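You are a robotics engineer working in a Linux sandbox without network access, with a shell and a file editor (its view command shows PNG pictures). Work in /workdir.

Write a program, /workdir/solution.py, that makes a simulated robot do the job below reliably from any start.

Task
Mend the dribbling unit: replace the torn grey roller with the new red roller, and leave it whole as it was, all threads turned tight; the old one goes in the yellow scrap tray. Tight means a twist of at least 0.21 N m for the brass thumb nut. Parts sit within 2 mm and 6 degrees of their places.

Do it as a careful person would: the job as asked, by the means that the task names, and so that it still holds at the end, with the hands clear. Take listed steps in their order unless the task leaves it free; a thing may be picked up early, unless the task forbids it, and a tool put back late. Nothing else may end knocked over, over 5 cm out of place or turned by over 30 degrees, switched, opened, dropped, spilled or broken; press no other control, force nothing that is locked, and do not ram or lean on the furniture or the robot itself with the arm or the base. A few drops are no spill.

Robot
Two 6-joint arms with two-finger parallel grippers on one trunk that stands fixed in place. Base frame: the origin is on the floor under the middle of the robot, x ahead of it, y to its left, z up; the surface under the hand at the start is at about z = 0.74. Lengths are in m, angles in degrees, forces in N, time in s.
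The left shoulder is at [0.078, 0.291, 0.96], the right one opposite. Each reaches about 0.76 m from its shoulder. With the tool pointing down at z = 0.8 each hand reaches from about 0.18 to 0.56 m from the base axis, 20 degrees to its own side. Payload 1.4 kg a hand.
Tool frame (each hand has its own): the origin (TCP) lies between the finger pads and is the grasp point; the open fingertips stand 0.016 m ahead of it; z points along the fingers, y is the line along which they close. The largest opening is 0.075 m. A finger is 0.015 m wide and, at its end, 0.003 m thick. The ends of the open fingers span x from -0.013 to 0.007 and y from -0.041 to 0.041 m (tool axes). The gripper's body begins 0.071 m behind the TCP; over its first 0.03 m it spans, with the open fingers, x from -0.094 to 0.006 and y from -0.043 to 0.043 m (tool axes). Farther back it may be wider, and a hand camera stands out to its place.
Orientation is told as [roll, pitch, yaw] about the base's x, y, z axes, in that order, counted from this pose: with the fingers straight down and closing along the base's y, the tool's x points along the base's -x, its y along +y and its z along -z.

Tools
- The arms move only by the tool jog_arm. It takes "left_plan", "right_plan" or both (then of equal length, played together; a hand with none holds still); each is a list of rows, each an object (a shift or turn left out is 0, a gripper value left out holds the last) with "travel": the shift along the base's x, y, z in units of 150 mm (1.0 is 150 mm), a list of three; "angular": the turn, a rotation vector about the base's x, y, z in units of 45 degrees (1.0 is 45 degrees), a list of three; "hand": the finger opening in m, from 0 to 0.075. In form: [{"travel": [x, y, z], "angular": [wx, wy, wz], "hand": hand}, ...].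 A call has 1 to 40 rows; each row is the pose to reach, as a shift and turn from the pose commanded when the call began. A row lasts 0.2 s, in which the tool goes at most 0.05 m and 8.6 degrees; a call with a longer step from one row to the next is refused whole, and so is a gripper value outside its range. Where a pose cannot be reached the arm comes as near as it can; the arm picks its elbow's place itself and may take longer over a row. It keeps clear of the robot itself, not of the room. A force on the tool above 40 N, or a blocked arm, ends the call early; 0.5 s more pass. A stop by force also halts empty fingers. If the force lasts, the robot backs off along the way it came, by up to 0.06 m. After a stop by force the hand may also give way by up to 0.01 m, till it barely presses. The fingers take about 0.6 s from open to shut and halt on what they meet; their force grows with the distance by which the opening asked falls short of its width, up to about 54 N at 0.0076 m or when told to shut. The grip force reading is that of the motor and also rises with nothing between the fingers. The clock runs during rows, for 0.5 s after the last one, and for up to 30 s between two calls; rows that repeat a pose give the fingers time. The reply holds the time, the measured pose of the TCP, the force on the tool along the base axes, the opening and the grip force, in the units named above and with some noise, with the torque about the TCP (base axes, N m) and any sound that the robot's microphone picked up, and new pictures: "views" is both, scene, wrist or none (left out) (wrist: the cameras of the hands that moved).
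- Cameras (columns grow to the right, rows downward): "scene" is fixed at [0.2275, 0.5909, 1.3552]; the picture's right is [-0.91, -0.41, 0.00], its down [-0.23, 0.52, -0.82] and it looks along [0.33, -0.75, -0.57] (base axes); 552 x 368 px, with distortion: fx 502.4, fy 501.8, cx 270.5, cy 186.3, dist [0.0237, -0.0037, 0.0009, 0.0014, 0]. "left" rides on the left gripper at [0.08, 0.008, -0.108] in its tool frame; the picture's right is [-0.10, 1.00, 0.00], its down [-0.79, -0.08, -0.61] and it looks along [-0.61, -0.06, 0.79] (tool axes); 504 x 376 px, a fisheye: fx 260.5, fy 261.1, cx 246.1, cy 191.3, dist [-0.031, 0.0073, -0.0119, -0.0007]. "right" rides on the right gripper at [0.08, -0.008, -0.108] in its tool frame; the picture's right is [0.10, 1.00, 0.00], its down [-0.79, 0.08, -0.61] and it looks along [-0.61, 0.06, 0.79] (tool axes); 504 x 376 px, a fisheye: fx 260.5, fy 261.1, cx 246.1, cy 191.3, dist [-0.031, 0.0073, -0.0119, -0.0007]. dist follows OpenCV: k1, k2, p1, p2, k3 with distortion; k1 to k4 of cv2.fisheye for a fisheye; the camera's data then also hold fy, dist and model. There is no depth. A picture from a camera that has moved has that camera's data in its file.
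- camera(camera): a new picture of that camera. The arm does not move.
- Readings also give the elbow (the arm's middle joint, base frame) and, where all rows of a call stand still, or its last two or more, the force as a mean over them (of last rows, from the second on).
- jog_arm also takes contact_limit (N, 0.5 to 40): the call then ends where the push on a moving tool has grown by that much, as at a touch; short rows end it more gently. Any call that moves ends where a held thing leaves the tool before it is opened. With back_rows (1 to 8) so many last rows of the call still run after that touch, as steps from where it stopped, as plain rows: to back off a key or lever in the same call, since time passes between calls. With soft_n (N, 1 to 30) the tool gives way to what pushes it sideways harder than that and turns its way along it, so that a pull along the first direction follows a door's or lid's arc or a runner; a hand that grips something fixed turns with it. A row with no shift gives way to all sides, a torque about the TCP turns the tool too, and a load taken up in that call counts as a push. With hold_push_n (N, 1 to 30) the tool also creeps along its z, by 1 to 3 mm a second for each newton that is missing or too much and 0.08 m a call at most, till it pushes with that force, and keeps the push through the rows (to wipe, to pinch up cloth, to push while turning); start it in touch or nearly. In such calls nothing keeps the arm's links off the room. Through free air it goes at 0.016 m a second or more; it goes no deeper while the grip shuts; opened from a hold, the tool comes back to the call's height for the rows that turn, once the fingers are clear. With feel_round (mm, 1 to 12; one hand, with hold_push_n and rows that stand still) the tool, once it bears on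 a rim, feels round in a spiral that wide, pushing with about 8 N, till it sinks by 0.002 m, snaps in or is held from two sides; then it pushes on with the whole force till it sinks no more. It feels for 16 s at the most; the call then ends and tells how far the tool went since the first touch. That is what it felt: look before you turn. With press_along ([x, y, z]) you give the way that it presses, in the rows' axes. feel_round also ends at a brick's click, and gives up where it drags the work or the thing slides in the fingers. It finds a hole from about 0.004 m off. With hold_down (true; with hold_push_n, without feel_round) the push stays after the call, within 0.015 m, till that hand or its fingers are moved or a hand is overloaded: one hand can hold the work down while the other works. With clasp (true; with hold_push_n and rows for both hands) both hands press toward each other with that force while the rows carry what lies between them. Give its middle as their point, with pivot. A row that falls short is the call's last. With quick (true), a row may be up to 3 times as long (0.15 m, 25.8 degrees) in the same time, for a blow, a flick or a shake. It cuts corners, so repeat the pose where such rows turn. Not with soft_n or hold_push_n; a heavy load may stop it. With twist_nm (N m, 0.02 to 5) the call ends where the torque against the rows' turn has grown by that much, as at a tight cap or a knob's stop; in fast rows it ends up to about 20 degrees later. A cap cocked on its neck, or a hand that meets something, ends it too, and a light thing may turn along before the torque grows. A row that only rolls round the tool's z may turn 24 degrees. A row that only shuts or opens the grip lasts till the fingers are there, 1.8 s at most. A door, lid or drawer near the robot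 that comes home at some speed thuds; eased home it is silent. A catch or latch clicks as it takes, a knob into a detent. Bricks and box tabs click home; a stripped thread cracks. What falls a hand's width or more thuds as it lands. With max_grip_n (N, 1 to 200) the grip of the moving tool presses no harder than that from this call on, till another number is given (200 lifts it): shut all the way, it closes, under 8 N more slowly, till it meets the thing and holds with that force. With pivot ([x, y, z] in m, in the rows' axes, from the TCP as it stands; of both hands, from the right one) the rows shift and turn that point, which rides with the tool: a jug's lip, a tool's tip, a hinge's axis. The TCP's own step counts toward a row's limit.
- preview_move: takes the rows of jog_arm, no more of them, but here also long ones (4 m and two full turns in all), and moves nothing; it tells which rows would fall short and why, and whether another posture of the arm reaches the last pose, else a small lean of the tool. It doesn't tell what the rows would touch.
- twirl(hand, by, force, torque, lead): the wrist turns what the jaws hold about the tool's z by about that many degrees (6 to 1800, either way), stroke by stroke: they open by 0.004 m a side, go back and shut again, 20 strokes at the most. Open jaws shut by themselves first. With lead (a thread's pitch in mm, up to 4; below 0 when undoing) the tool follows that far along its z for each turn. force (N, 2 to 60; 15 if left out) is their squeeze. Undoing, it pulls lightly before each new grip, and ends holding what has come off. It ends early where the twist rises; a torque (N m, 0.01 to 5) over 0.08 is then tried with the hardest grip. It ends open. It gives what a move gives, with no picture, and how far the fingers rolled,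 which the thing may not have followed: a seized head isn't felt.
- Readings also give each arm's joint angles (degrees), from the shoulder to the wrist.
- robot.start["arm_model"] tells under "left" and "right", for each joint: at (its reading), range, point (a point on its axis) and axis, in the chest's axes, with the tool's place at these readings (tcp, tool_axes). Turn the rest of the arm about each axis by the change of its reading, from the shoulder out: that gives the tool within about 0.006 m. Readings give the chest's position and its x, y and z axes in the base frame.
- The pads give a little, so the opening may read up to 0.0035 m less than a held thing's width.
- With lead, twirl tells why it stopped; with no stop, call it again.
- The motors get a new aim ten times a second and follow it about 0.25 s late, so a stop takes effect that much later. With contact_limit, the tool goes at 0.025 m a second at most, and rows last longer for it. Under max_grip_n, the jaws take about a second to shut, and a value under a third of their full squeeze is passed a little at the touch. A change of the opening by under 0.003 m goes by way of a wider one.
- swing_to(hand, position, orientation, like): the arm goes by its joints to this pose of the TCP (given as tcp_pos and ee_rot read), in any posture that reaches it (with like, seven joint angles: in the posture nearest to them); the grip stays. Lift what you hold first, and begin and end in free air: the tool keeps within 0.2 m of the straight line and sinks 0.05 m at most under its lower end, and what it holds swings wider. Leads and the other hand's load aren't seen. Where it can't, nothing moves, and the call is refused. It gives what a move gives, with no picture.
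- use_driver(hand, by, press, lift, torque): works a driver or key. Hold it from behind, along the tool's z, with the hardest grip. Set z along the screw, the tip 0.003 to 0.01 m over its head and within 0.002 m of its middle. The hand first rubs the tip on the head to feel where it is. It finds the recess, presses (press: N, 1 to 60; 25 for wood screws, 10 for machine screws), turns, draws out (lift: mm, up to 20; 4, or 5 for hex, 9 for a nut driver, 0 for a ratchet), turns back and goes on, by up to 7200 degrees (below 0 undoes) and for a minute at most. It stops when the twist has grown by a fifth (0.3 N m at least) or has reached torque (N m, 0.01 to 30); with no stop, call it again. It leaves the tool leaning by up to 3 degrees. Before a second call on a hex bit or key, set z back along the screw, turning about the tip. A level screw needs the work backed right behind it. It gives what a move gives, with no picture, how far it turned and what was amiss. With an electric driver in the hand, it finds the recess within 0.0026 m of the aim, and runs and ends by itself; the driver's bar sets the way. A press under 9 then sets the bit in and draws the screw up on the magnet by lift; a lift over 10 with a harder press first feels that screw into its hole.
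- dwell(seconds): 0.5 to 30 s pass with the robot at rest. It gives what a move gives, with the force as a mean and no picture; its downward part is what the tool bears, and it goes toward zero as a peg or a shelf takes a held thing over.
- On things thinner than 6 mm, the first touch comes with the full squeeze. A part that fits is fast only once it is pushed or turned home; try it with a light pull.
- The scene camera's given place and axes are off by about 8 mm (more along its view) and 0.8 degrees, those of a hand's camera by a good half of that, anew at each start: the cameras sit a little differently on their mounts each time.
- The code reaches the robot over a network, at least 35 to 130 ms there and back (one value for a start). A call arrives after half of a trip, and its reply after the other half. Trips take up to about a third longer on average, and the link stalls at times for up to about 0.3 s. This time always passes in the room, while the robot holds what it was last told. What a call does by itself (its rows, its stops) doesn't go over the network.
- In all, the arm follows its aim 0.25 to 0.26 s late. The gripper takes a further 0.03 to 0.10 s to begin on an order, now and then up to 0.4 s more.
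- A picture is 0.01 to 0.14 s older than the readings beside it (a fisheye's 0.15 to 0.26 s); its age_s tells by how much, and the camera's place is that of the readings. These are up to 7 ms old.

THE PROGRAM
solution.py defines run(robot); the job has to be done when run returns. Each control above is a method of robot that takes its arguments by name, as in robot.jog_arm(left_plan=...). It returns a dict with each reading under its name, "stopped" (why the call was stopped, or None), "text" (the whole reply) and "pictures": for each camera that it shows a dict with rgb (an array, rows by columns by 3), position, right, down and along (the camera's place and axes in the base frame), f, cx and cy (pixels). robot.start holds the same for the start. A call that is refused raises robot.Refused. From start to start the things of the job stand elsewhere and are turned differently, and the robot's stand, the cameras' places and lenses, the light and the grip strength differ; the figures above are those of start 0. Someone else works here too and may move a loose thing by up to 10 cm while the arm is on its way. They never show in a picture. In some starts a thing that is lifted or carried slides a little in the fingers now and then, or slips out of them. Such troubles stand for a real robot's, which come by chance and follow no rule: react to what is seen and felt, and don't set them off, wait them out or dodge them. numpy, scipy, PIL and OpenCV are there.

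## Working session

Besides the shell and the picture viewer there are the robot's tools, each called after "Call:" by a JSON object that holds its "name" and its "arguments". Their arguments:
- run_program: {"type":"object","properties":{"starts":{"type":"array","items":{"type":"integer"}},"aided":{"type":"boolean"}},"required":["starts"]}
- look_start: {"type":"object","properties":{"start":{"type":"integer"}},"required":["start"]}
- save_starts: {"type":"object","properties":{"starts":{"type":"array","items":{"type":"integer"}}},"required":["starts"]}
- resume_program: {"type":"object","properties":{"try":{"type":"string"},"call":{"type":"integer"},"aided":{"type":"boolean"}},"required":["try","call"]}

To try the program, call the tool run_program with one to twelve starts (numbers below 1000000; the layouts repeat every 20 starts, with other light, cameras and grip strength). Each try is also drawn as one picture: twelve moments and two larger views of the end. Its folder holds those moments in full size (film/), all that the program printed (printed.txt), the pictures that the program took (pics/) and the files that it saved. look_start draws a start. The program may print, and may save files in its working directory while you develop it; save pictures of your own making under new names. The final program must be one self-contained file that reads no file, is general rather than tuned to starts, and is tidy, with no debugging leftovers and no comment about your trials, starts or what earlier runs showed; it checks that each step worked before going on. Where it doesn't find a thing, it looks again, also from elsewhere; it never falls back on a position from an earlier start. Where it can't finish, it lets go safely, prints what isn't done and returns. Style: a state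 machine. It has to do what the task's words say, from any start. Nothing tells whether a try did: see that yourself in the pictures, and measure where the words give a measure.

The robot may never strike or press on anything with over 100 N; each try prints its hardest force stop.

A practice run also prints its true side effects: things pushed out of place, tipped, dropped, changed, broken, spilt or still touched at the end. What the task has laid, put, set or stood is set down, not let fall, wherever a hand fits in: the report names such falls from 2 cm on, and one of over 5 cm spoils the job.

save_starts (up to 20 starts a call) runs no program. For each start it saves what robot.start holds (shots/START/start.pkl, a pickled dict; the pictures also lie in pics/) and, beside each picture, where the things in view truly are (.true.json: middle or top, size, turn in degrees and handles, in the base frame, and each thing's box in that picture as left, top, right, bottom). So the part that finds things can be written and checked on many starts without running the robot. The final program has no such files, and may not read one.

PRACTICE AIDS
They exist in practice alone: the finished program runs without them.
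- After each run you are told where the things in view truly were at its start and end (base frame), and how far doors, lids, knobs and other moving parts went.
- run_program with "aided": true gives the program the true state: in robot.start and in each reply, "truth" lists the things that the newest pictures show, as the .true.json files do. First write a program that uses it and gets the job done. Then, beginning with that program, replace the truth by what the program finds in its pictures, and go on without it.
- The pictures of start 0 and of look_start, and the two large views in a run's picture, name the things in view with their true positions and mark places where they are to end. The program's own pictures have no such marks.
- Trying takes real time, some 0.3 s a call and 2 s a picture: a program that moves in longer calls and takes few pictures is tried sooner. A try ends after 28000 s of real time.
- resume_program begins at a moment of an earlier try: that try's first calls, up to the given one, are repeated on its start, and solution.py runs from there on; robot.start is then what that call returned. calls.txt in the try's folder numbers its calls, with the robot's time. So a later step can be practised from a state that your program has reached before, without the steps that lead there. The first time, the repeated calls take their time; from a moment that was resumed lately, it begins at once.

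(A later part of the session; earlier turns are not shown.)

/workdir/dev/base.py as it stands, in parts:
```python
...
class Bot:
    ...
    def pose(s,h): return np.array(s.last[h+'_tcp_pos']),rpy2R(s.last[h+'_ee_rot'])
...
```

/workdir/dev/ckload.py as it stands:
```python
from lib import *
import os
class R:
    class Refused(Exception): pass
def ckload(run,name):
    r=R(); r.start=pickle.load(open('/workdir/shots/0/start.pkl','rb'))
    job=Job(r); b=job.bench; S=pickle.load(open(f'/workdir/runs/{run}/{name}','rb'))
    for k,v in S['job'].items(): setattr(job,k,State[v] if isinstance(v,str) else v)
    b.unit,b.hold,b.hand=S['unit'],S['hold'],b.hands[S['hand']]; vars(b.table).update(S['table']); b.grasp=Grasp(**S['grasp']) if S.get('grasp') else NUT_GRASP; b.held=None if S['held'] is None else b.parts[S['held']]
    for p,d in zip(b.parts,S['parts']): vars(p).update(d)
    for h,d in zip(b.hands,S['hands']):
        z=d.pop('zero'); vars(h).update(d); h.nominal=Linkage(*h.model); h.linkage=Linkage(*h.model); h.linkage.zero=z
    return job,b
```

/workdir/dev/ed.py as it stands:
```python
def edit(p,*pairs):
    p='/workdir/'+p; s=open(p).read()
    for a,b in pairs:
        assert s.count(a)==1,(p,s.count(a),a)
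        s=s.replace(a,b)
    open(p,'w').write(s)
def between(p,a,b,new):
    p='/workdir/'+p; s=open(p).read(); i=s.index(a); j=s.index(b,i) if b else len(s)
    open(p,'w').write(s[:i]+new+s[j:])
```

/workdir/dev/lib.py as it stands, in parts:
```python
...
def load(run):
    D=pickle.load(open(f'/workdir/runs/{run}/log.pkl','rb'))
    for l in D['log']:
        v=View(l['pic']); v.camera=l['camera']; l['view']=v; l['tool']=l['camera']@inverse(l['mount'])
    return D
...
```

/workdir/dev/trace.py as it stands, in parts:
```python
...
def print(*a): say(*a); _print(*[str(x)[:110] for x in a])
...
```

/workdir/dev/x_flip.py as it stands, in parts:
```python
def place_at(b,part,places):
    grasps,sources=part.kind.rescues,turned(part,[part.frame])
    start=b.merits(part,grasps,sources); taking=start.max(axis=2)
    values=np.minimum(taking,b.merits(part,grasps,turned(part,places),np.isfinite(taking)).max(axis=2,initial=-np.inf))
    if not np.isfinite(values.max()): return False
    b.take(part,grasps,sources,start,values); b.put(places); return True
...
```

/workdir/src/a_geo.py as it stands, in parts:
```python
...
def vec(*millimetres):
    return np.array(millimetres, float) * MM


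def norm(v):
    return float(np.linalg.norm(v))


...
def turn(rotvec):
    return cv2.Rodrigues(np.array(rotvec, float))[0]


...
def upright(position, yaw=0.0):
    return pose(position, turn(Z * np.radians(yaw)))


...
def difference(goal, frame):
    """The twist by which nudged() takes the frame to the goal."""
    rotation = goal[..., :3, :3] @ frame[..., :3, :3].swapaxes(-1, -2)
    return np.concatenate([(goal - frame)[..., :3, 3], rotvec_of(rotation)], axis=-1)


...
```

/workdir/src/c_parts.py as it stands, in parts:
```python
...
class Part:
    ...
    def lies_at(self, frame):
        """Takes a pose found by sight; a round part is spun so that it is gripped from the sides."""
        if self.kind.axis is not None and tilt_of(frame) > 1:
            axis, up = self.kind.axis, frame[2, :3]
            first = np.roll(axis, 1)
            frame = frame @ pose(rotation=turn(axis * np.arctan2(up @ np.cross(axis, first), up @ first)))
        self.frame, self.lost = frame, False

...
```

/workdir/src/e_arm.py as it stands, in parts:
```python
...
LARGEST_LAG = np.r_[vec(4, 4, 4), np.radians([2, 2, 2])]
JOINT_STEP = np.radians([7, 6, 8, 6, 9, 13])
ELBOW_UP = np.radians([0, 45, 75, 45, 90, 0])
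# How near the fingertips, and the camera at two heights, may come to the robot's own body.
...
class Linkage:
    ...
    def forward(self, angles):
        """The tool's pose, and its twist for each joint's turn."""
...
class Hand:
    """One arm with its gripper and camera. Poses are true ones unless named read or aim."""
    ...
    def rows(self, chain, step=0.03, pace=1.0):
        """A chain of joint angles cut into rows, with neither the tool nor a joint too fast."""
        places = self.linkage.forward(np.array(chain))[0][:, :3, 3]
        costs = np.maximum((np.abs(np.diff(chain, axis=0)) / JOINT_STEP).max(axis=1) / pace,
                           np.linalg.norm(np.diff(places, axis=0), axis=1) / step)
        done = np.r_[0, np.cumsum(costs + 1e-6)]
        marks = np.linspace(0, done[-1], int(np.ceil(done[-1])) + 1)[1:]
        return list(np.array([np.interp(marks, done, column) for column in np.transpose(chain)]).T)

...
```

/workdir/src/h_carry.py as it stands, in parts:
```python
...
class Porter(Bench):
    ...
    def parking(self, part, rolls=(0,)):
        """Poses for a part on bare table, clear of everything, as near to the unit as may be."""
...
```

```bash
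cd /workdir && export OMP_NUM_THREADS=1 OPENBLAS_NUM_THREADS=1 && cat > /tmp/r1.py <<'EOF'
import sys; sys.path.insert(0,'/workdir/dev')
from ckload import *
job,b=ckload('044_start516','ck_029_REMOVE_NUT.pkl')
D=pickle.load(open('/workdir/runs/044_start516/log.pkl','rb')); L=D['log'][-1]
print(L['hand'],L['call'],np.degrees(L['angles']))
b.hand=h=b.hands[0]; h.angles=h.target=L['angles']; h.read=h.aim=L['read']; h.opening=0.075; h.mount=L['mount']; h.lead=np.zeros(6)
for p,f,s,l in zip(b.parts,L['frames'],L['seated'],L['lost']): p.frame,p.seated,p.lost=f,s,l
nut=[n for n in b.nuts if not n.seated][0]
nut.lies_at(upright(vec(397,104,739.9),20)); b.table.room,b.table.height=D['table']
print(nut.frame, nut.on_table, np.degrees(h.linkage.limits))
class Rb:
    class Refused(Exception): pass
    def jog_arm(s,left_plan=None,right_plan=None,**o):
        plan=left_plan or right_plan; last=np.eye(4)
        for i,r in enumerate(plan):
            T=pose(np.array(r['travel'])*0.15,turn(np.array(r['angular'])*np.pi/4)); d=difference(T,last); last=T
            print(i+1,'%.0f mm %.1f deg'%(norm(d[:3])*1000,np.degrees(norm(d[3:]))))
        raise SystemExit
for hh in b.hands: hh.robot=Rb()
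exec(open('/workdir/dev/x_flip.py').read())
old=Hand.play
def play(s,rows,*a,**k):
    print(np.degrees(np.array([s.target]+list(rows))).round(0)); return old(s,rows,*a,**k)
Hand.play=play
for seed in range(6):
    rng=np.random.default_rng(seed)
    places=b.parking(nut,(80,)); places=[places[i] for i in rng.permutation(len(places))]
    try: any(place_at(b,nut,places[k:k+3]) for k in range(0,len(places),3))
    except SystemExit: pass
    b.hand=b.hands[0]; b.mishaps=[]
EOF
python3 /tmp/r1.py 2>&1 | head -220
```

```text
left 187 [ 29.78  22.17 108.8   26.98  82.92 -16.21]
[[ 0.94 -0.34  0.    0.4 ]
 [ 0.34  0.94  0.    0.1 ]
 [ 0.    0.    1.    0.74]
 [ 0.    0.    0.    1.  ]] True [[-148.  -88.    2.  -88.    2. -118.]
 [ 173.  118.  175.   88.  178.  118.]]
[[ 30.  22. 109.  27.  83. -16.]
 [ 30.  22. 109.  27.  83. -16.]
 [ 30.  22. 109.  27.  83. -16.]
 [ 28.  18. 112.  29.  84. -14.]
 [ 26.  13. 115.  32.  85. -12.]
 [ 24.   9. 118.  34.  86. -11.]
 [ 21.   5. 120.  38.  87.  -9.]
 [ 18.   1. 121.  41.  87.  -9.]
 [ 15.  -2. 122.  45.  88.  -8.]
 [ 11.  -5. 123.  49.  88.  -8.]
 [  6.  -8. 123.  53.  88.  -9.]
 [  1. -10. 123.  57.  88. -10.]
 [ -4. -12. 122.  61.  88. -12.]
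 [-11. -13. 120.  65.  88. -14.]
 [-17. -13. 119.  69.  89. -17.]
 [-17. -13. 119.  69.  89. -17.]
 [-17. -13. 119.  69.  89. -17.]
 [-17. -13. 119.  69.  89. -17.]]
1 0 mm 0.0 deg
2 0 mm 0.0 deg
3 34 mm 6.4 deg
4 28 mm 4.2 deg
5 28 mm 4.2 deg
6 28 mm 4.1 deg
7 28 mm 4.1 deg
8 28 mm 4.1 deg
9 28 mm 3.9 deg
10 28 mm 3.3 deg
11 27 mm 3.8 deg
12 27 mm 3.9 deg
13 27 mm 3.9 deg
14 27 mm 3.9 deg
15 7 mm 2.0 deg
16 0 mm 0.0 deg
17 0 mm 0.0 deg
[[ 30.  22. 109.  27.  83. -16.]
 [ 30.  22. 109.  27.  83. -16.]
 [ 30.  22. 109.  27.  83. -16.]
 [ 34.  26. 105.  32.  91. -29.]
 [ 39.  30. 103.  36.  98. -41.]
 [ 43.  34. 101.  39. 106. -54.]
 [ 47.  37. 102.  40. 113. -66.]
 [ 50.  40. 103.  40. 120. -79.]
 [ 50.  40. 103.  40. 120. -79.]
 [ 50.  40. 103.  40. 120. -79.]
 [ 50.  40. 103.  40. 120. -79.]]
1 0 mm 0.0 deg
2 0 mm 0.0 deg
3 20 mm 26.4 deg
4 7 mm 19.2 deg
5 8 mm 19.3 deg
6 10 mm 19.2 deg
7 9 mm 18.6 deg
8 11 mm 6.3 deg
9 0 mm 0.0 deg
10 0 mm 0.0 deg
[[ 30.  22. 109.  27.  83. -16.]
 [ 30.  22. 109.  27.  83. -16.]
 [ 30.  22. 109.  27.  83. -16.]
 [ 28.  18. 112.  29.  84. -14.]
 [ 26.  13. 115.  32.  85. -12.]
 [ 24.   9. 118.  34.  86. -11.]
 [ 21.   5. 120.  38.  87.  -9.]
 [ 18.   1. 121.  41.  87.  -9.]
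 [ 15.  -2. 122.  45.  88.  -8.]
 [ 11.  -5. 123.  49.  88.  -8.]
 [  6.  -8. 123.  53.  88.  -9.]
 [  1. -10. 123.  57.  88. -10.]
 [ -4. -12. 122.  61.  88. -12.]
 [-11. -13. 120.  65.  88. -14.]
 [-17. -13. 119.  69.  89. -17.]
 [-17. -13. 119.  69.  89. -17.]
 [-17. -13. 119.  69.  89. -17.]
 [-17. -13. 119.  69.  89. -17.]]
1 0 mm 0.0 deg
2 0 mm 0.0 deg
3 34 mm 6.4 deg
4 28 mm 4.2 deg
5 28 mm 4.2 deg
6 28 mm 4.1 deg
7 28 mm 4.1 deg
8 28 mm 4.1 deg
9 28 mm 3.9 deg
10 28 mm 3.3 deg
11 27 mm 3.8 deg
12 27 mm 3.9 deg
13 27 mm 3.9 deg
14 27 mm 3.9 deg
15 7 mm 2.0 deg
16 0 mm 0.0 deg
17 0 mm 0.0 deg
[[ 30.  22. 109.  27.  83. -16.]
 [ 30.  22. 109.  27.  83. -16.]
 [ 30.  22. 109.  27.  83. -16.]
 [ 34.  26. 105.  32.  91. -29.]
 [ 39.  30. 103.  36.  98. -41.]
 [ 43.  34. 101.  39. 106. -54.]
 [ 47.  37. 102.  40. 113. -66.]
 [ 50.  40. 103.  40. 120. -79.]
 [ 50.  40. 103.  40. 120. -79.]
 [ 50.  40. 103.  40. 120. -79.]
 [ 50.  40. 103.  40. 120. -79.]]
1 0 mm 0.0 deg
2 0 mm 0.0 deg
3 20 mm 26.4 deg
4 7 mm 19.2 deg
5 8 mm 19.3 deg
6 10 mm 19.2 deg
7 9 mm 18.6 deg
8 11 mm 6.3 deg
9 0 mm 0.0 deg
10 0 mm 0.0 deg
[[ 30.  22. 109.  27.  83. -16.]
 [ 30.  22. 109.  27.  83. -16.]
 [ 30.  22. 109.  27.  83. -16.]
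 [ 34.  26. 105.  32.  91. -29.]
 [ 39.  30. 103.  36.  98. -41.]
 [ 43.  34. 101.  39. 106. -54.]
 [ 47.  37. 102.  40. 113. -66.]
 [ 50.  40. 103.  40. 120. -79.]
 [ 50.  40. 103.  40. 120. -79.]
 [ 50.  40. 103.  40. 120. -79.]
 [ 50.  40. 103.  40. 120. -79.]]
1 0 mm 0.0 deg
2 0 mm 0.0 deg
3 20 mm 26.4 deg
4 7 mm 19.2 deg
5 8 mm 19.3 deg
6 10 mm 19.2 deg
7 9 mm 18.6 deg
8 11 mm 6.3 deg
9 0 mm 0.0 deg
10 0 mm 0.0 deg
[[ 30.  22. 109.  27.  83. -16.]
 [ 30.  22. 109.  27.  83. -16.]
 [ 30.  22. 109.  27.  83. -16.]
 [ 34.  26. 105.  32.  91. -29.]
 [ 39.  30. 103.  36.  98. -41.]
 [ 43.  34. 101.  39. 106. -54.]
 [ 47.  37. 102.  40. 113. -66.]
 [ 50.  40. 103.  40. 120. -79.]
 [ 50.  40. 103.  40. 120. -79.]
 [ 50.  40. 103.  40. 120. -79.]
 [ 50.  40. 103.  40. 120. -79.]]
1 0 mm 0.0 deg
2 0 mm 0.0 deg
3 20 mm 26.4 deg
4 7 mm 19.2 deg
5 8 mm 19.3 deg
6 10 mm 19.2 deg
7 9 mm 18.6 deg
8 11 mm 6.3 deg
9 0 mm 0.0 deg
10 0 mm 0.0 deg
```

```bash
cd /workdir && export OMP_NUM_THREADS=1 OPENBLAS_NUM_THREADS=1 && cp -r src src_old9 && cat > /tmp/e1.py <<'EOF'
import sys; sys.path.insert(0,'/workdir/dev')
from ed import edit
edit('src/e_arm.py',
('''JOINT_STEP = np.radians([7, 6, 8, 6, 9, 13])
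''','''JOINT_STEP, TURN_STEP = np.radians([7, 6, 8, 6, 9, 13]), np.radians(16)
'''),
('''        places = self.linkage.forward(np.array(chain))[0][:, :3, 3]
        costs = np.maximum((np.abs(np.diff(chain, axis=0)) / JOINT_STEP).max(axis=1) / pace,
                           np.linalg.norm(np.diff(places, axis=0), axis=1) / step)
''','''        tools = self.linkage.forward(np.array(chain))[0]
        moves = np.linalg.norm(difference(tools[1:], tools[:-1]).reshape(-1, 2, 3), axis=2)
        costs = np.c_[np.abs(np.diff(chain, axis=0)) / (pace * JOINT_STEP), moves / [step, TURN_STEP]].max(axis=1)
'''))
EOF
python3 /tmp/e1.py && python3 /tmp/r1.py 2>&1 | grep "deg" | sort -k4 -n | tail -3; cat src/b_model.py src/c_parts.py
```

```text
3 18 mm 22.4 deg
3 18 mm 22.4 deg
3 18 mm 22.4 deg

# ------------------------------------------------------------------------------ shape models

NOTHING, STEEL, DARK, GREY, BLUE, BRASS, RED, WHITE, HOLE, FINGER = range(10)
EDGE_STEP = 1.5 * MM


class Solid:
    """A convex body bounded by planes and, if it is a cylinder, by its round wall."""

    def __init__(self, planes, colour, ridges=(), axis=None, centre=None, radius=None, span=None):
        self.planes, self.colour, self.ridges = np.array(planes, float), colour, ridges
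        self.axis, self.centre, self.radius, self.span = axis, centre, radius, span

    def radial(self, vectors):
        return vectors - (vectors @ self.axis)[..., None] * self.axis

    def distance(self, points):
        """How far the points lie outside the body, at the least."""
        outside = (points @ self.planes[:, :3].T + self.planes[:, 3]).max(axis=1)
        if self.axis is None:
            return outside
        return np.maximum(outside, np.linalg.norm(self.radial(points - self.centre), axis=1) - self.radius)

    def hit(self, eye, rays):
        """How far each ray goes before it enters the body; infinite if it misses."""
        slope = rays @ self.planes[:, :3].T
        reach = -(self.planes[:, :3] @ eye + self.planes[:, 3]) / np.where(slope == 0, 1e-12, slope)
        enter = np.where(slope < 0, reach, -np.inf).max(axis=1)
        leave = np.where(slope >= 0, reach, np.inf).min(axis=1)
        if self.axis is not None:
            start, across = self.radial(eye - self.centre), self.radial(rays)
            a, b = (across ** 2).sum(axis=1) + 1e-12, across @ start
            square = b * b - a * (start @ start - self.radius ** 2)
            root = np.sqrt(np.maximum(square, 0))
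            enter = np.where(square > 0, np.maximum(enter, (-b - root) / a), np.inf)
            leave = np.minimum(leave, (-b + root) / a)
        return np.where((enter < leave) & (enter > 0), enter, np.inf)

    def edges(self):
        """Points on the edges, with the outward normals of the two faces that meet there."""
        if self.axis is not None:
            first = np.roll(self.axis, 1)
            angles = np.linspace(0, 2 * np.pi, max(12, int(6.3 * self.radius / EDGE_STEP)), False)
            out = np.outer(np.cos(angles), first) + np.outer(np.sin(angles), np.cross(self.axis, first))
            for end, sign in zip(self.span, (-1, 1)):
                yield (self.centre + end * self.axis + self.radius * out, out,
                       np.tile(sign * self.axis, (len(out), 1)))
        for start, end, first, second in self.ridges:
            points = points_along(start, end)
            yield points, np.tile(first, (len(points), 1)), np.tile(second, (len(points), 1))

    def outline(self, eye):
        """The two lines along which a cylinder's wall turns out of sight."""
        toward = self.radial(eye - self.centre)
        cosine = min(self.radius / norm(toward), 1.0)
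        toward = unit_vector(toward)
        for sign in (-1, 1):
            out = cosine * toward + sign * np.sqrt(1 - cosine ** 2) * np.cross(self.axis, toward)
            yield points_along(*(self.centre + self.radius * out + end * self.axis for end in self.span))


def points_along(start, end):
    count = max(1, int(norm(end - start) / EDGE_STEP - 0.37))
    return start + np.outer((np.arange(count) + 1) / (count + 1), end - start)


def hull(colour, corners):
    corners = np.array(corners, float) * MM
    skin, faces = ConvexHull(corners), {}
    for triangle, plane in zip(skin.simplices, skin.equations):
        for pair in itertools.combinations(sorted(triangle), 2):
            faces.setdefault(pair, []).append(plane[:3])
    ridges = [(corners[i], corners[j], first, second)
              for (i, j), (first, second) in sorted(faces.items()) if first @ second < 0.9]
    return Solid(np.unique(skin.equations.round(9), axis=0), colour, ridges)


def box(colour, xs, ys, zs):
    return hull(colour, list(itertools.product(xs, ys, zs)))


def cylinder(colour, axis, centre, radius, span):
    span = np.sort(span) * MM
    planes = [np.r_[-axis, span[0]], np.r_[axis, -span[1]]]
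    return Solid(planes, colour, (), axis, vec(*centre), radius * MM, span)


class Shape:
    """A rigid thing made of solids; the blinds only hide what lies behind them."""

    def __init__(self, solids, blinds=()):
        self.solids, self.bodies = list(solids), list(solids) + list(blinds)
        points, tangents = [np.zeros((0, 3))], [np.zeros((0, 3))]
        for solid in self.solids:
            for spots, first, second in solid.edges():
                corner, left, right = (self.colour_at(spots + 0.3 * MM * way)
                                       for way in (first + second, first - second, second - first))
                flush = (corner == NOTHING) & ((left == solid.colour) | (right == solid.colour))
                buried = (left != NOTHING) & (right != NOTHING)
                crease = (corner == solid.colour) & ~buried
                keep = ~(flush | buried | crease)
                points.append(spots[keep])
                tangents.append(unit_vector(np.cross(first, second))[keep])
        self.points, self.tangents = np.vstack(points), np.vstack(tangents)
        self.middle, self.extent = (self.points.min(axis=0) + self.points.max(axis=0)) / 2, np.ptp(self.points, axis=0) / 2

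    def colour_at(self, points):
        colours = np.full(len(points), NOTHING)
        for solid in self.solids:
            colours[solid.distance(points) <= 0] = solid.colour
        return colours

    def distance(self, points):
        """How far the points lie outside the shape; far ones are measured from the box round it."""
        distances = np.linalg.norm(np.maximum(np.abs(points - self.middle) - self.extent, 0), axis=1)
        near = distances < 30 * MM
        if near.any():
            distances[near] = np.min([solid.distance(points[near]) for solid in self.bodies], axis=0)
        return distances

    def edge_points(self, eye):
        points, tangents = [self.points], [self.tangents]
        for solid in self.solids:
            if solid.axis is not None:
                for line in solid.outline(eye):
                    points.append(line)
                    tangents.append(np.tile(solid.axis, (len(line), 1)))
        return np.vstack(points), np.vstack(tangents)


def cast(scene, rays):
    """Distance and colour of what each ray from the camera meets first."""
    depth, colours = np.full(len(rays), np.inf), np.full(len(rays), NOTHING)
    for shape, frame in scene:
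        eye, local = inverse(frame)[:3, 3], rays @ frame[:3, :3]
        for solid in shape.bodies:
            reach = solid.hit(eye, local)
            nearer = reach < depth
            depth[nearer], colours[nearer] = reach[nearer], solid.colour
    return depth, colours


def placed(pieces, frame):
    return [(shape, frame @ seat) for shape, seat in pieces]


def distance_to(scene, points):
    return np.min([shape.distance(apply(inverse(frame), points)) for shape, frame in scene], axis=0)


# ------------------------------------------------------------------------------------- parts

# The unit's frame lies on the table under the middle of its plate: y runs along the roller away
# from the gear, x from the roller toward the studs. Sizes in the shapes are in millimetres.
SIDES = (-1, 1)
ROLLER_SEAT, BRIDGE_SEAT = pose(vec(-14, 0, 38)), pose(vec(17, 0, 46))
NUT_SEATS = {side: pose(vec(17, 52 * side, 56)) for side in SIDES}


def cheek(side):
    across = (47 * side, 59 * side)
    return [box(STEEL, (-30, -22.6), across, (7, 45.7)), box(STEEL, (-5.4, 30), across, (7, 45.7)),
            box(STEEL, (-26, 0), across, (7, 29.5)), box(STEEL, (-26, 0), (56 * side, 59 * side), (20, 45.7)),
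            cylinder(WHITE, Z, (17, 52 * side, 0), 2.9, (44, 70.8))]


def roller(colour):
    return Shape([cylinder(colour, Y, (0, 0, 0), 12.7, (-34.3, 34.3)), cylinder(WHITE, Y, (0, 0, 0), 13, (-44, -37.7)),
                  cylinder(WHITE, Y, (0, 0, 0), 1.8, (-50, 50))]
                 + [cylinder(STEEL, Y, (0, 0, 0), 7.95, (48.8 * side, 54.15 * side)) for side in SIDES]
                 + [cylinder(HOLE, Y, (0, 0, 0), 6.6, (52 * side, 54.5 * side)) for side in SIDES])


def tray_walls(side):
    corners = [(flare, wall, end, z) for flare, z in ((0, 0), (4, 35)) for wall in (0, 3) for end in SIDES]
    return [hull(BRASS, [(side * (56 + flare - wall), end * (81 + flare), z) for flare, wall, end, z in corners]),
            hull(BRASS, [(end * (56 + flare), side * (81 + flare - wall), z) for flare, wall, end, z in corners])]


RIG = Shape(
    [box(DARK, (-48, 48), (-85, 85), (0, 7)), box(BRASS, (-1, 12), (-35, -22), (6, 32.5))] + cheek(-1) + cheek(1)
    + [cylinder(WHITE, Z, (41 * end, 78 * side, 0), 1.9, (6, 7.8)) for end in SIDES for side in SIDES],
    [cylinder(STEEL, Y, (5, 0, 24), 8, (-46, 6)), box(DARK, (-20, -8), (39, 47), (7, 28))])
BRIDGE = Shape(
    [box(BLUE, (-12, 12), (-60, 60), (0, 9.7)), box(BLUE, (-7.5, 7.5), (-25.5, 25.5), (9, 21.4))]
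    + [box(BLUE, (-43.8, -11), (46.2 * side, 60 * side), (0, 9.7)) for side in SIDES]
    + [cylinder(HOLE, Z, (0, 52 * side, 0), 3.3, (5, 10.05)) for side in SIDES])
NUT = Shape([cylinder(BRASS, Z, (0, 0, 0), 13.75, (5.5, 14.2)), cylinder(BRASS, Z, (0, 0, 0), 6.5, (0, 6)),
             cylinder(HOLE, Z, (0, 0, 0), 2.9, (-0.35, 14.55))])
OLD_ROLLER, NEW_ROLLER = roller(GREY), roller(RED)
TRAY = Shape([box(BRASS, (-56, 56), (-81, 81), (0, 4))] + [wall for side in SIDES for wall in tray_walls(side)])
WHOLE_UNIT = ([(RIG, np.eye(4)), (BRIDGE, BRIDGE_SEAT), (OLD_ROLLER, ROLLER_SEAT)]
              + [(NUT, seat) for seat in NUT_SEATS.values()])

FINGER_TIP = [(6.3, 0, 16), (6.3, 2.9, 16), (-3.7, 0, 16), (-3.7, 2.9, 16)]
FINGER_NECK = [(6, 0, 3.4), (6, 5.4, 3.4), (-15, 0, 3.4), (-15, 2.9, 3.4)]
FINGER_WAIST = [(7, 0, -34), (7, 18, -34), (-55, 0, -34), (-55, 9, -34)]
FINGER_ROOT = [(8, 0, -48), (8, 25, -48), (-94, 0, -47), (-94, 26, -47)]
FINGER_BLIND = [(7, 0, -70), (7, 38, -58), (-62, 0, -70), (-40, 35, -60)]


def fingers(opening):
    def pair(corners):
        return [hull(FINGER, [(x, side * (y + opening / MM / 2), z) for x, y, z in corners]) for side in SIDES]
    return Shape(pair(FINGER_TIP + FINGER_NECK),
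                 pair(FINGER_NECK + FINGER_BLIND) + [box(FINGER, (-90, 12), (-70, 70), (-100, -58))])


@cache
def hand_spheres(opening):
    """Centres and radii of balls that stand for the hand, and which of them are the fingertips."""
    sections = np.array([FINGER_TIP, FINGER_NECK, FINGER_WAIST, FINGER_ROOT], float)
    sections = np.concatenate([sections, (sections[:, :2] + sections[:, 2:]) / 2], axis=1)
    finger = np.vstack([sections[3:].reshape(-1, 3)] + [np.linspace(lower, upper, count, False).reshape(-1, 3)
                                                        for lower, upper, count in zip(sections, sections[1:], (2, 5, 2))])
    finger[:, 1] += opening / MM / 2
    body = list(itertools.product((-94, -60, -25, 6), (-43, -15, 15, 43), (-62, -101)))
    wrist = [(85 * np.cos(angle) - 44, 85 * np.sin(angle), -136) for angle in np.radians(range(0, 360, 45))]
    centres = np.vstack([finger, finger * [1, -1, 1], body, wrist, [(89, 0, -120)]])
    return centres * MM, np.r_[np.zeros(len(centres) - 1), 19] * MM, centres[:, 2] > -35


@dataclass(frozen=True, eq=False)
class Grasp:
    """A pose of the tool on a part, with the part's width there."""
    tool: np.ndarray
    width: float
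    cost: float = 0.0
    spare: float = 16 * MM   # by which the fingers open wider as they come
    slant: float = 0.0       # of their way there, from straight down (0) to along the fingers (1)
    askew: float = 0.0       # degrees by which they turn the part as they shut

    @property
    def opening(self):
        return round(self.width + self.spare, 4)

    def way_out(self, frame):
        return unit_vector((1 - self.slant) * Z - self.slant * frame[:3, :3] @ self.tool[:3, 2])


def pinching(point, width, yaw, lean, depth=5, cost=0):
    """A grasp with the fingertips some millimetres past a point of the part."""
    return Grasp(tool_at(vec(*point), yaw, lean, vec(0.5, 0, 16 - depth)), width * MM, cost)


def on_nut(yaw, lean=30, **options):
    return pinching((0, 0, 9.5), 27.5, yaw, lean, **options)


def on_boss(yaw, lean, **options):
    return pinching((0, 0, 18.5), 51, yaw, lean, **options)


def on_roller(yaw, lean, along, depth=7.5, cost=0):
    return pinching((0, along, 0), 25.4, yaw, lean, depth, cost)


def in_tight_places(grasps):
    return [replace(grasp, spare=spare * MM, slant=slant, cost=grasp.cost + extra + slant)
            for grasp in grasps for spare, extra in ((16, 0), (9, 4)) for slant in (0, 0.5, 1)]


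def from_askew(grasps):
    return [replace(grasp, tool=spun(Z, askew) @ grasp.tool, spare=48 * MM, askew=askew, cost=abs(askew) / 2)
            for grasp in grasps for askew in (-35, 35, -50, 50)]


def attitudes(pitches, rolls):
    return [spun(Z, yaw) @ spun(X, pitch) @ spun(Y, roll) for yaw in range(0, 360, 20) for pitch in pitches for roll in rolls]


@dataclass(frozen=True, eq=False)
class Kind:
    """What a kind of thing looks like and how it is handled."""
    shape: Shape
    colour: int
    length: float            # of its coloured patch, seen from above
    top: float               # height of that patch when it lies on the table
    rest: float = 0.0        # height of its frame when it lies on the table
    play: float = 0.0        # by which it may show off its seat and still be in it
    thread: float = 0.0      # by which it sinks in its seat as it is screwed on
    hovers: tuple = ()       # heights over its seat at which the hand stops to look
    grasps: tuple = ()       # for when it sits in the unit or on the table
    rescues: tuple = ()      # more grasps, for when it has fallen
    turns: tuple = ()        # turns that leave it the same
    axis: tuple = None       # about which it is round
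    twins: tuple = ()        # moves after which it looks much the same
    tumbles: tuple = ()      # attitudes in which to look for it when it has fallen
    yaws: tuple = ()         # at which it is laid aside
    rolls: tuple = ()        # at which it can be set down if not upright, in groups, the best first


NUT_KIND = Kind(
    NUT, BRASS, 30 * MM, 11 * MM, play=2.5 * MM, thread=6 * MM, hovers=vec(29, 20, 13),
    grasps=[on_nut(0), on_nut(0, 15, cost=4)],
    rescues=in_tight_places([on_nut(0, lean, depth=depth, cost=5 - depth) for lean in range(0, 360, 10) for depth in (5, 2)]
                            + [pinching((0, 0, 1), 13, 0, lean, 2, 6) for lean in range(150, 211, 15)]),
    turns=[spun(Z, degrees) for degrees in range(0, 360, 30)], axis=Z, twins=[pose(vec(0, 0, 19.7)) @ spun(Y, 180)],
    tumbles=attitudes([0], range(0, 181, 30)), yaws=[0],
    rolls=[(10,), (20,), (80, 90, 100), (165, 180)])
BRIDGE_KIND = Kind(
    BRIDGE, BLUE, 120 * MM, 10 * MM, play=2.5 * MM, hovers=vec(45, 36, 29),
    grasps=[on_boss(yaw, lean, cost=cost) for yaw in (0, 180) for lean, cost in ((30, 0), (18, 3), (0, 6))],
    rescues=in_tight_places(
        [on_boss(yaw, lean) for yaw in (0, 180) for lean in range(-110, 111, 10)]
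        + [pinching((0, 0, 4.85), 24, yaw, lean, 2, 3) for yaw in (-90, 90) for lean in range(0, 360, 20)]
        + [pinching((-34, 53.1 * side, 4.85), 13.8, yaw, lean, 3, 5)
           for side in SIDES for yaw in (0, 180) for lean in range(0, 360, 10)]),
    turns=[np.eye(4)], tumbles=attitudes([0, -25, 25], [0, -30, 30, -60, 60, -90, 90, 120, 195]),
    yaws=(0, -30, 30, -60, 60), rolls=[(-10, 10), (-20, 20), (35, 45), (90, 111), (122,), (198,)])
OLD_KIND = Kind(
    OLD_ROLLER, GREY, 72 * MM, 15 * MM, 13 * MM, play=3.5 * MM, hovers=vec(45, 30, 20),
    grasps=[on_roller(yaw, *style) for yaw in (-90, 90) for style in
            ((25, 16, 7.5, 0), (33, 16, 7.5, 1), (14, 16, 7.5, 2), (2, 16, 7.5, 4), (-15, 16, 7.5, 6),
             (25, -16, 7.5, 3), (35, -22, 7.5, 5), (20, 18, 4.5, 5), (20, -18, 4.5, 6))],
    rescues=in_tight_places([on_roller(yaw, lean, along, depth, 7.5 - depth) for yaw in (-90, 90)
                             for lean in range(-60, 76, 15) for along in (-26, 0, 26) for depth in (7.5, 3.5)])
    + from_askew([on_roller(yaw, lean, 0, 5) for yaw in (-90, 90) for lean in (30, 45)]),
    turns=[spun(Y, degrees) for degrees in (0, -17, 17)], axis=Y, twins=[spun(Z, 180)],
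    tumbles=attitudes([0, -20, 20, -40, 40], [0]), yaws=range(0, 360, 30))
NEW_KIND = replace(OLD_KIND, shape=NEW_ROLLER, colour=RED)
TRAY_KIND = Kind(TRAY, BRASS, 180 * MM, 20 * MM)
UNIT_KIND = replace(BRIDGE_KIND, top=56 * MM)


class Part:
    """A loose thing: where it is or was last known to be, and whether that is its seat in the unit."""

    def __init__(self, name, kind, seat=None):
        self.name, self.kind, self.seat = name, kind, seat
        self.frame, self.lost, self.seated, self.tight = None, True, False, False

    def lose(self):
        self.lost, self.seated, self.tight = True, False, False

    def lies_at(self, frame):
        """Takes a pose found by sight; a round part is spun so that it is gripped from the sides."""
        if self.kind.axis is not None and tilt_of(frame) > 1:
            axis, up = self.kind.axis, frame[2, :3]
            first = np.roll(axis, 1)
            frame = frame @ pose(rotation=turn(axis * np.arctan2(up @ np.cross(axis, first), up @ first)))
        self.frame, self.lost = frame, False

    @property
    def on_table(self):
        heights = apply(self.frame, self.kind.shape.points)[:, 2] - TABLE_Z
        return heights.min() < 5 * MM and heights.max() < 35 * MM
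```

```bash
cd /workdir && cat src/d_vis.py src/f_find.py
```

```text
# ------------------------------------------------------------------------------------ vision

def ramp(values, low, high):
    return np.clip((values - low) / (high - low), 0, 1).astype(np.float32)


def sample(image, pixels):
    pixels = pixels.astype(np.float32)
    return cv2.remap(image, pixels[..., 0], pixels[..., 1], cv2.INTER_LINEAR,
                     borderMode=cv2.BORDER_REPLICATE)


class View:
    """One picture with its lens, its colour maps and the camera's pose."""

    def __init__(self, picture):
        self.focal = np.array([picture["f"], picture["fy"]])
        self.centre = np.array([picture["cx"], picture["cy"]])
        self.dist, self.fisheye = picture["dist"], picture["model"] == "fisheye"
        axes = np.array([picture["right"], picture["down"], picture["along"]]).T
        self.camera = pose(picture["position"], Rotation.from_matrix(axes).as_matrix())
        rgb = picture["rgb"].astype(np.float32)
        top, low = rgb.max(axis=2), rgb.min(axis=2)
        grey = np.median(rgb[(top - low < 0.2 * top) & (low > 0.8 * np.percentile(low, 70))], axis=0)
        glare = ramp(rgb[..., :2].min(axis=2), 205, 220) * ramp(rgb[..., 1] - rgb[..., 2], 5, 12)
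        self.rgb = rgb = rgb * (150 / grey)
        red, green, blue = cv2.split(rgb)
        total = red + green + blue + 15
        self.light = 0.3 * red + 0.55 * green + 0.15 * blue
        self.tint = {BLUE: ramp((blue - red) / total, 0.06, 0.18),
                     BRASS: np.maximum(ramp((green - blue) / total, 0.07, 0.17) * ramp(red - green, -8, 0),
                                       glare * ramp(green - blue, 12, 20)),
                     RED: ramp((red - green) / total, 0.14, 0.26) * ramp((green - blue) / total, 0.15, 0.1)}
        self.plain = 1 - np.maximum.reduce(list(self.tint.values()))
        layers = cv2.GaussianBlur(cv2.merge([self.light, 0.4 * (red - green), 0.4 * (blue - green)]), (0, 0), 0.5)
        self.slopes = [cv2.Sobel(layers, cv2.CV_32F, dx, 1 - dx, scale=0.125) for dx in (1, 0)]
        self.level = cv2.blur(self.light, (7, 7)) + 25
        dark = ndimage.label(top < 14)[0]
        rim = np.isin(dark, dark[[0, 0, -1, -1], [0, -1, 0, -1]]) & (dark > 0)
        self.valid = cv2.erode((~rim).astype(np.float32), np.ones((7, 7)), borderValue=0)

    def stretch(self, x):
        k, square = self.dist, x * x
        if self.fisheye:
            return 1 + square * (k[0] + square * (k[1] + square * (k[2] + square * k[3])))
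        return 1 + square * (k[0] + square * (k[1] + square * k[4]))

    def pixels(self, points):
        """Where points in the camera's own axes fall in the picture."""
        radius = np.hypot(points[..., 0], points[..., 1]) + 1e-12
        x = np.minimum(np.arctan2(radius, points[..., 2]), 1.3)
        x = x if self.fisheye else np.tan(x)
        return self.centre + self.focal * points[..., :2] * (x * self.stretch(x) / radius)[..., None]

    def rays(self, pixels):
        flat = (np.asarray(pixels, float) - self.centre) / self.focal
        radius = x = np.linalg.norm(flat, axis=-1) + 1e-12
        for _ in range(8):
            x = radius / self.stretch(np.minimum(x, 1.3))
        angle = x if self.fisheye else np.arctan(x)
        return np.concatenate([flat * (np.sin(angle) / radius)[..., None], np.cos(angle)[..., None]], -1)

    def project(self, points):
        return self.pixels(apply(inverse(self.camera), points))

    def on_level(self, pixels, height):
        """Where the rays through these pixels meet a level plane."""
        rays, eye = self.rays(pixels) @ self.camera[:3, :3].T, self.camera[:3, 3]
        return eye + rays * ((height - eye[2]) / np.minimum(rays[..., 2], -1e-3))[..., None]

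    def local(self, scene):
        back = inverse(self.camera)
        return [(shape, back @ frame) for shape, frame in scene]

    def visible(self, points, scene):
        """Which of these points lie in the picture, hidden by nothing in the scene."""
        points = apply(inverse(self.camera), points)
        depth = cast(self.local(scene), unit_vector(points))[0]
        inside = sample(self.valid, self.pixels(points)[None])[0] > 0.99
        return inside & (depth > np.linalg.norm(points, axis=1) - 1.2 * MM)

    def bare_table(self, shaded=False):
        """Which pixels show the plain top of the table; where it is shaded, faint things pass for table too."""
        shade = cv2.GaussianBlur(np.log(self.light + 15), (0, 0), 1.2)
        slope = np.hypot(*(cv2.Sobel(shade, cv2.CV_32F, dx, 1 - dx, scale=0.125) for dx in (1, 0)))
        chroma = np.ptp(cv2.blur(self.rgb, (3, 3)), axis=2) / (self.light + 15)
        steepest, darkest = (0.055, 25) if shaded else (0.018, 60)
        even = (slope < steepest) & (chroma < 0.25) & (self.plain > 0.7) & (self.light > darkest) & (self.valid > 0.5)
        labels, count = ndimage.label(ndimage.binary_erosion(even, np.ones((3, 3))))
        index = np.arange(1, count + 1)
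        areas, levels = ndimage.sum(even, labels, index), np.array(ndimage.median(self.light, labels, index))
        table = index[(areas > 2500) & (levels > 70) & (levels < 1.2 * levels[np.argmax(areas)])] if count else []
        return ndimage.binary_dilation(np.isin(labels, table), iterations=2)

    def coloured(self, colour):
        """Which pixels have a colour."""
        mask = (self.plain > 0.5) & (self.light < 100) if colour == GREY else self.tint[colour] > 0.5
        return mask & (self.valid > 0.5)

    def likeness(self, colours, others, pixels):
        """How well the picture shows each colour, given the colour across the edge."""
        tints = {colour: sample(image, pixels) for colour, image in self.tint.items()}
        result = sample(self.plain, pixels)
        result[(colours == NOTHING) | (colours == HOLE) | (others == HOLE)] = 1
        for colour, values in tints.items():
            own, beside = colours == colour, (colours == NOTHING) & (others == colour)
            own &= others != HOLE
            result[own], result[beside] = values[own], 1 - values[beside]
        return result


class Edges:
    """The visible edge points of some shapes, and the picture's edges found across each."""

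    def __init__(self, view, moving, others, reach):
        scene = moving + others
        points, tangents = [], []
        for shape, frame in moving:
            spots, along = shape.edge_points((inverse(frame) @ view.camera)[:3, 3])
            points.append(apply(frame, spots))
            tangents.append(along @ frame[:3, :3].T)
        points, tangents = np.vstack(points), np.vstack(tangents)
        pixels = view.project(points)
        along = view.project(points + 0.1 * MM * tangents) - pixels
        normals = unit_vector(along[:, ::-1] * [1, -1])
        sides = [cast(view.local(scene), view.rays(pixels + sign * normals))[1] for sign in (-1.5, 1.5)]
        keep = view.visible(points, scene) & ((sides[0] != NOTHING) | (sides[1] != NOTHING))
        fingers = (sides[0] == FINGER).astype(int) + (sides[1] == FINGER)
        keep &= fingers == (moving[0][0].solids[0].colour == FINGER)
        self.view, self.index = view, np.flatnonzero(keep)
        self.points, self.pixels, self.normals = points[keep], pixels[keep], normals[keep]
        self.sides = [side[keep] for side in sides]
        self.weights = (np.clip(np.linalg.norm(along[keep], axis=1) / 0.15, 0, 1)
                        * np.where(self.sides[0] == self.sides[1], 0.4, 1.0))
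        self.steps = np.arange(-reach - 0.5, reach + 0.75, 0.5)
        if keep.any():
            self.measure()

    def measure(self):
        view, normals = self.view, self.normals[:, None, :]
        pixels = self.pixels[:, None, :] + self.steps[None, :, None] * normals
        dx, dy = (sample(slope, pixels) for slope in view.slopes)
        across = dx * normals[..., :1] + dy * normals[..., 1:]
        slope = np.linalg.norm(across, axis=2)
        aslant = np.linalg.norm(dy * normals[..., :1] - dx * normals[..., 1:], axis=2)
        strength = np.maximum(slope - aslant, 0) / sample(view.level, pixels)
        score = strength ** 2 / (strength ** 2 + 0.035 ** 2) * sample(view.valid, pixels)
        for sign, (own, other) in zip((-1, 1), (self.sides, self.sides[::-1])):
            score *= 0.1 + 0.9 * view.likeness(own, other, pixels + 2 * sign * normals)
            darker = np.isin(own, (DARK, FINGER)) & np.isin(other, (NOTHING, WHITE)) | (own == HOLE) & (other != HOLE)
            score[darker] *= across[darker, :, 0] * sign < 0
        before, here, after = slope[:, :-2], slope[:, 1:-1], slope[:, 2:]
        self.scores = score[:, 1:-1] * ((here > before) & (here >= after))
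        self.scores *= here / (ndimage.maximum_filter1d(here, 13, axis=1) + 1e-6)
        self.steps = self.steps[1:-1]
        self.places = self.steps + 0.25 * (before - after) / np.minimum(before - 2 * here + after, -1e-6)

    def rates(self, basis, about):
        """Pixels across each edge for one unit of each motion in the basis."""
        moved = [self.points + 0.01 * (twist[:3] + np.cross(twist[3:], self.points - about)) for twist in basis]
        return ((self.view.project(np.array(moved)) - self.pixels) * self.normals).sum(axis=2).T / 0.01

    def nearest(self, expected, width):
        """The best edge near each expected place, and how much it counts."""
        worth = self.scores * np.exp(-0.5 * (np.clip(self.places - expected[:, None], -99, 99) / width) ** 2)
        rows, best = np.arange(len(worth)), worth.argmax(axis=1)
        return np.clip(self.places[rows, best], -99, 99), worth[rows, best]

    def search(self, rates, start, random):
        """The motion, of many tried, that lays most of the model's edges on the picture's."""
        spread, best = np.ones(len(start)), np.zeros(len(start))
        rows = np.arange(len(rates))[::1 + len(rates) // 400]
        gaps = self.steps[:, None] - self.steps[None, :]
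        for width in (3.0, 2.2, 1.6, 1.2, 1.0):
            table = (self.scores[rows, :, None] * np.exp(-0.5 * (gaps / width) ** 2)).max(axis=1)
            table[:, [0, -1]] = 0
            trials = best + np.r_[[0 * best], random.normal(size=(1500, len(best)))] * spread
            columns = np.clip(np.rint(2 * (trials @ rates[rows].T - self.steps[0])), 0, len(gaps) - 1)
            worth = table[np.arange(len(rows)), columns.astype(int)] @ self.weights[rows]
            worth = worth / self.weights[rows].sum() - 0.002 * ((trials + start) ** 2).sum(axis=1)
            elite = trials[np.argsort(-worth)[:30]]
            best, spread = elite[0], 1.2 * elite.std(axis=0) + 0.03
        return best


class Fit:
    """Moves shapes, within the motions of a basis of one-sigma twists, onto their edges in a view."""

    def __init__(self, view, moving, others, basis, about, reaches=(14, 7, 3, 3)):
        self.motion, self.match, self.count = np.eye(4), 0.0, 0.0
        self.amounts, self.spread = np.zeros(len(basis)), np.eye(len(basis))
        random = np.random.default_rng(0)
        for reach in reaches:
            edges = Edges(view, [(shape, self.motion @ frame) for shape, frame in moving], others, reach)
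            if len(edges.points) < 12:
                self.match = 0.0
                return
            rates = edges.rates(basis, about + self.amounts @ basis[:, :3])
            step = edges.search(rates, self.amounts, random) if reach > 4 else 0 * self.amounts
            for width in (1.8, 1.4, 1.0, 0.8, 0.8):
                places, worth = edges.nearest(rates @ step, width)
                weighted = rates.T * worth * edges.weights
                self.spread = np.linalg.inv(weighted @ rates + np.eye(len(step)))
                step = self.spread @ (weighted @ places - self.amounts)
            self.amounts = self.amounts + step
            self.motion = nudged(np.eye(4), self.amounts @ basis, about)
            self.count = float(worth @ edges.weights)
            self.match = self.count / edges.weights.sum()


def freedom(shifts, turns, frame=np.eye(4)):
    """A basis of shifts (mm) along and turns (degrees) about a frame's axes."""
    basis = np.zeros((6, 6))
    basis[:3, :3] = (frame[:3, :3] * vec(*shifts)).T
    basis[3:, 3:] = (frame[:3, :3] * np.radians(turns)).T
    return basis[np.r_[shifts, turns] != 0]



# ----------------------------------------------------------------------------------- finding

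# How well a model has to lie on the picture, on a scale to 1; a grey thing's faint edges count for more.
DOUBTFUL, SURE, QUITE_SURE, GREY_ALLOWANCE = 0.2, 0.25, 0.32, 1.28


def alike(colour):
    """The colours of the models that the picture does not tell from this one."""
    return (STEEL, DARK, GREY, WHITE, HOLE, FINGER) if colour == GREY else (colour,)


def covered(view, scene, colours=range(STEEL, FINGER + 1)):
    """Which pixels the scene's faces of some colours cover or nearly cover."""
    height, width = view.light.shape
    pixels = np.mgrid[:height:4, :width:4][::-1].reshape(2, -1).T + 1.5
    hit = np.isin(cast(view.local(scene), view.rays(pixels))[1], colours).reshape(-1, len(range(0, width, 4)))
    return ndimage.binary_dilation(hit).repeat(4, axis=0).repeat(4, axis=1)[:height, :width]


def window(view, pixels, share):
    """A grid over some pixels and a margin round them."""
    size = np.ptp(pixels, axis=0).max()
    low = np.maximum(pixels.min(axis=0) - share * size - 3, 0).astype(int)
    high = np.maximum(np.minimum(pixels.max(axis=0) + share * size + 3, view.light.shape[::-1]).astype(int), low)
    stride = 1 + int(size * (1 + 2 * share) / 70)
    return np.mgrid[low[0]:high[0]:stride, low[1]:high[1]:stride].reshape(2, -1).T


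def overlap(view, colour, moving, others):
    """How well the picture's patches of a colour and some shapes' faces of it cover each other."""
    pixels = window(view, view.project(np.vstack([apply(frame, shape.points) for shape, frame in moving])), 0.25)
    (depth, colours), (hider, behind) = (cast(view.local(things), view.rays(pixels)) for things in (moving, others))
    seen, expected = view.coloured(colour)[pixels[:, 1], pixels[:, 0]], colours == colour
    excused = ~expected & (np.isin(behind, alike(colour)) | (colour == GREY))
    counts = (hider >= depth) & ~excused & (view.valid[pixels[:, 1], pixels[:, 0]] > 0.5)
    return (counts & seen & expected).sum() / max((counts & (seen | expected)).sum(), 20)


def patches(view, colour, others):
    """The pixels of each patch of a colour that the known things do not account for."""
    known = covered(view, others, alike(colour)) | (colour == GREY and view.bare_table(shaded=True))
    mask = ndimage.binary_opening(view.coloured(colour) & ~known, np.ones((2, 2)))
    labels, count = ndimage.label(ndimage.binary_dilation(mask, np.ones((3, 3))))
    groups = [np.argwhere((labels == label) & mask)[:, ::-1] for label in range(1, count + 1)]
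    return [pixels for pixels in groups if len(pixels) >= 40]


def refit(view, colour, pieces, frame, others, basis, reaches):
    """Fits a thing from a guess of its pose; gives how sure the fit is, and the pose."""
    fit = Fit(view, placed(pieces, frame), others, basis, apply(frame, pieces[0][0].middle), reaches)
    frame = fit.motion @ frame
    sure = fit.match * overlap(view, colour, placed(pieces, frame), others)
    return sure * (GREY_ALLOWANCE if colour == GREY else 1), frame


def alone(kind):
    return [(kind.shape, np.eye(4))]


def surest(fits):
    return max(fits, key=lambda pair: pair[0], default=(0.0, None))


def recognise(view, kind, others, pieces=None):
    """Finds a thing that stands on the table from the patches of its colour; gives how sure, and its pose."""
    pieces, fits = pieces or alone(kind), []
    for pixels in patches(view, kind.colour, others):
        points = view.on_level(pixels, TABLE_Z + kind.top)[:, :2] / MM
        middle, sides, angle = cv2.minAreaRect(points.astype(np.float32))
        if 0.65 < max(sides) * MM / kind.length < 1.55 and norm(vec(*middle) - view.camera[:2, 3]) < 0.5:
            for half in (0, 180):
                guess = upright(vec(*middle, 0) + Z * (TABLE_Z + kind.rest), angle + half + 90 * (sides[0] > sides[1]))
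                if overlap(view, kind.colour, placed(pieces, guess), others) > 0.3:
                    fits.append(refit(view, kind.colour, pieces, guess, others, freedom((8, 8, 6), (2, 2, 7)), (20, 10, 5, 3)))
    return surest(fits)


def clearance(shape, frame, scene):
    """How far a shape stays from the table and the scene; below zero where it reaches into them."""
    points = apply(frame, shape.points[::3])
    return min(points[:, 2].min() - TABLE_Z, distance_to(scene, points).min())


def leads(view, kind, scene, others):
    """The patches that could be a thing, each with the point behind it on the table or the scene."""
    eye = view.camera[:3, 3]
    for pixels in patches(view, kind.colour, others):
        rays = view.rays(pixels)
        toward = unit_vector(rays.mean(axis=0))
        reach = min(cast(view.local(scene), toward[None])[0][0], norm(view.on_level(view.pixels(toward), TABLE_Z) - eye))
        if reach < 0.5 and 0.3 < 2 * reach * np.linalg.norm(rays - toward, axis=1).max() / kind.length < 1.9:
            yield pixels, apply(view.camera, toward * reach)


def explanations(view, kind, pixels, point, others):
    """Poses, in any attitude, in which a thing near a point would show as this patch; each with its worth."""
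    grid, mask = window(view, pixels, 0.4), np.zeros(view.light.shape, bool)
    mask[pixels[:, 1], pixels[:, 0]] = True
    seen, rays = mask[grid[:, 1], grid[:, 0]], view.rays(grid)
    hider, start = cast(view.local(others), rays)[0], apply(inverse(view.camera), point)
    for attitude in kind.tumbles if seen.sum() > 10 else ():
        middle = start - 20 * MM * unit_vector(start)
        for _ in range(3):
            frame = pose(apply(view.camera, middle)) @ attitude @ pose(-kind.shape.middle)
            depth, colours = cast(view.local([(kind.shape, frame)]), rays)
            shown = (colours == kind.colour) & (depth < hider + 2 * MM)
            scale = np.sqrt(shown.sum() / seen.sum())
            if not 0.4 < scale < 2:
                break
            direction = unit_vector(middle) + unit_vector(start) - unit_vector(rays[shown].mean(axis=0))
            middle = unit_vector(direction) * min(norm(middle) * scale ** 0.7, norm(start) + 8 * MM)
        else:
            away = abs(clearance(kind.shape, frame, others))
            yield (shown & seen).sum() / (shown | seen).sum() - 10 * max(away - 5 * MM, 0), frame


def distinct(kind, guesses, count):
    """The best few of some rated poses that differ from each other."""
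    def features(frame):
        return frame[:3, :3] if kind.axis is None else frame[:3, :3] @ kind.axis
    chosen = []
    for _, frame in sorted(guesses, key=lambda pair: -pair[0]):
        if len(chosen) < count and all(norm(features(frame) - features(other)) > 0.45
                                       or norm((frame - other)[:3, 3]) > 0.03 for other in chosen):
            chosen.append(frame)
    return chosen


def cross_check(kind, frame, first, second, scene):
    """Fits a guess to one view, then to another; gives how sure that is, less if it floats or sinks, and the pose."""
    sure, frame = refit(first[0], kind.colour, alone(kind), frame, first[1], freedom([7] * 3, [12] * 3), (24, 12, 6, 3, 3))
    if sure < DOUBTFUL or clearance(kind.shape, frame, scene) < -7 * MM:
        return 0.0, frame
    again, frame = refit(second[0], kind.colour, alone(kind), frame, second[1], freedom([2] * 3, [3] * 3), (8, 4, 3))
    return np.sqrt(sure * again) * np.interp(abs(clearance(kind.shape, frame, scene)), vec(2, 6), (1, 0.75)), frame


def identify(kind, point, seeds, sights, scene):
    """The surest pose of a thing near a point, from what two views suggest and from some seeds."""
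    fits, pairs = [], list(itertools.permutations(sights, 2))
    for first, second in pairs:
        guesses = [guess for pixels, near in leads(first[0], kind, scene, first[1]) if norm(near - point) < 0.1
                   for guess in explanations(first[0], kind, pixels, near, first[1])]
        fits += [cross_check(kind, frame, first, second, scene) for frame in distinct(kind, guesses, 7) + seeds]
    if surest(fits)[0] > 0:
        fits += [cross_check(kind, surest(fits)[1] @ twin, *pair, scene) for twin in kind.twins for pair in pairs]
    return surest(fits)


def settled(shape, frame, scene):
    """The pose in which a shape that sinks straight down meets the table or the scene."""
    while clearance(shape, frame, scene) > 1 * MM:
        frame = shifted(frame, -Z * clearance(shape, frame, scene))
    return frame


class Table:
    """A map of the table top: where it was seen bare, and how high unknown things may stand."""
    CELL, CORNER, SIZE = 4 * MM, np.array([0.12, -0.7, TABLE_Z]), (190, 350)

    def __init__(self):
        self.cells = self.CORNER + self.CELL * np.dstack([*np.indices(self.SIZE), np.zeros(self.SIZE)])
        self.bare, self.taken, self.room, self.height = np.zeros((4, *self.SIZE))

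    def add(self, view, scene, shaded=False):
        pixels = view.project(self.cells)
        distance = np.linalg.norm(self.cells - view.camera[:3, 3], axis=2)
        weight = (sample(view.valid * ~covered(view, scene), pixels) > 0.99) * (distance < 0.6) / distance ** 2
        bare = sample(view.bare_table(shaded).astype(np.float32), pixels)
        self.bare += weight * bare
        self.taken += weight * (1 - bare)
        clutter = ndimage.binary_opening(self.taken > 0.7 * self.bare, np.ones((3, 3)))
        self.room = ndimage.distance_transform_edt((self.bare > 0) & ~clutter) * self.CELL
        self.height = clutter * 10 * MM + 1.4 * self.CELL * ndimage.distance_transform_edt(clutter)

    def at(self, layer, points):
        index = np.clip(np.rint((points - self.CORNER)[..., :2] / self.CELL), 0, np.array(self.SIZE) - 1).astype(int)
        return layer[index[..., 0], index[..., 1]]
```

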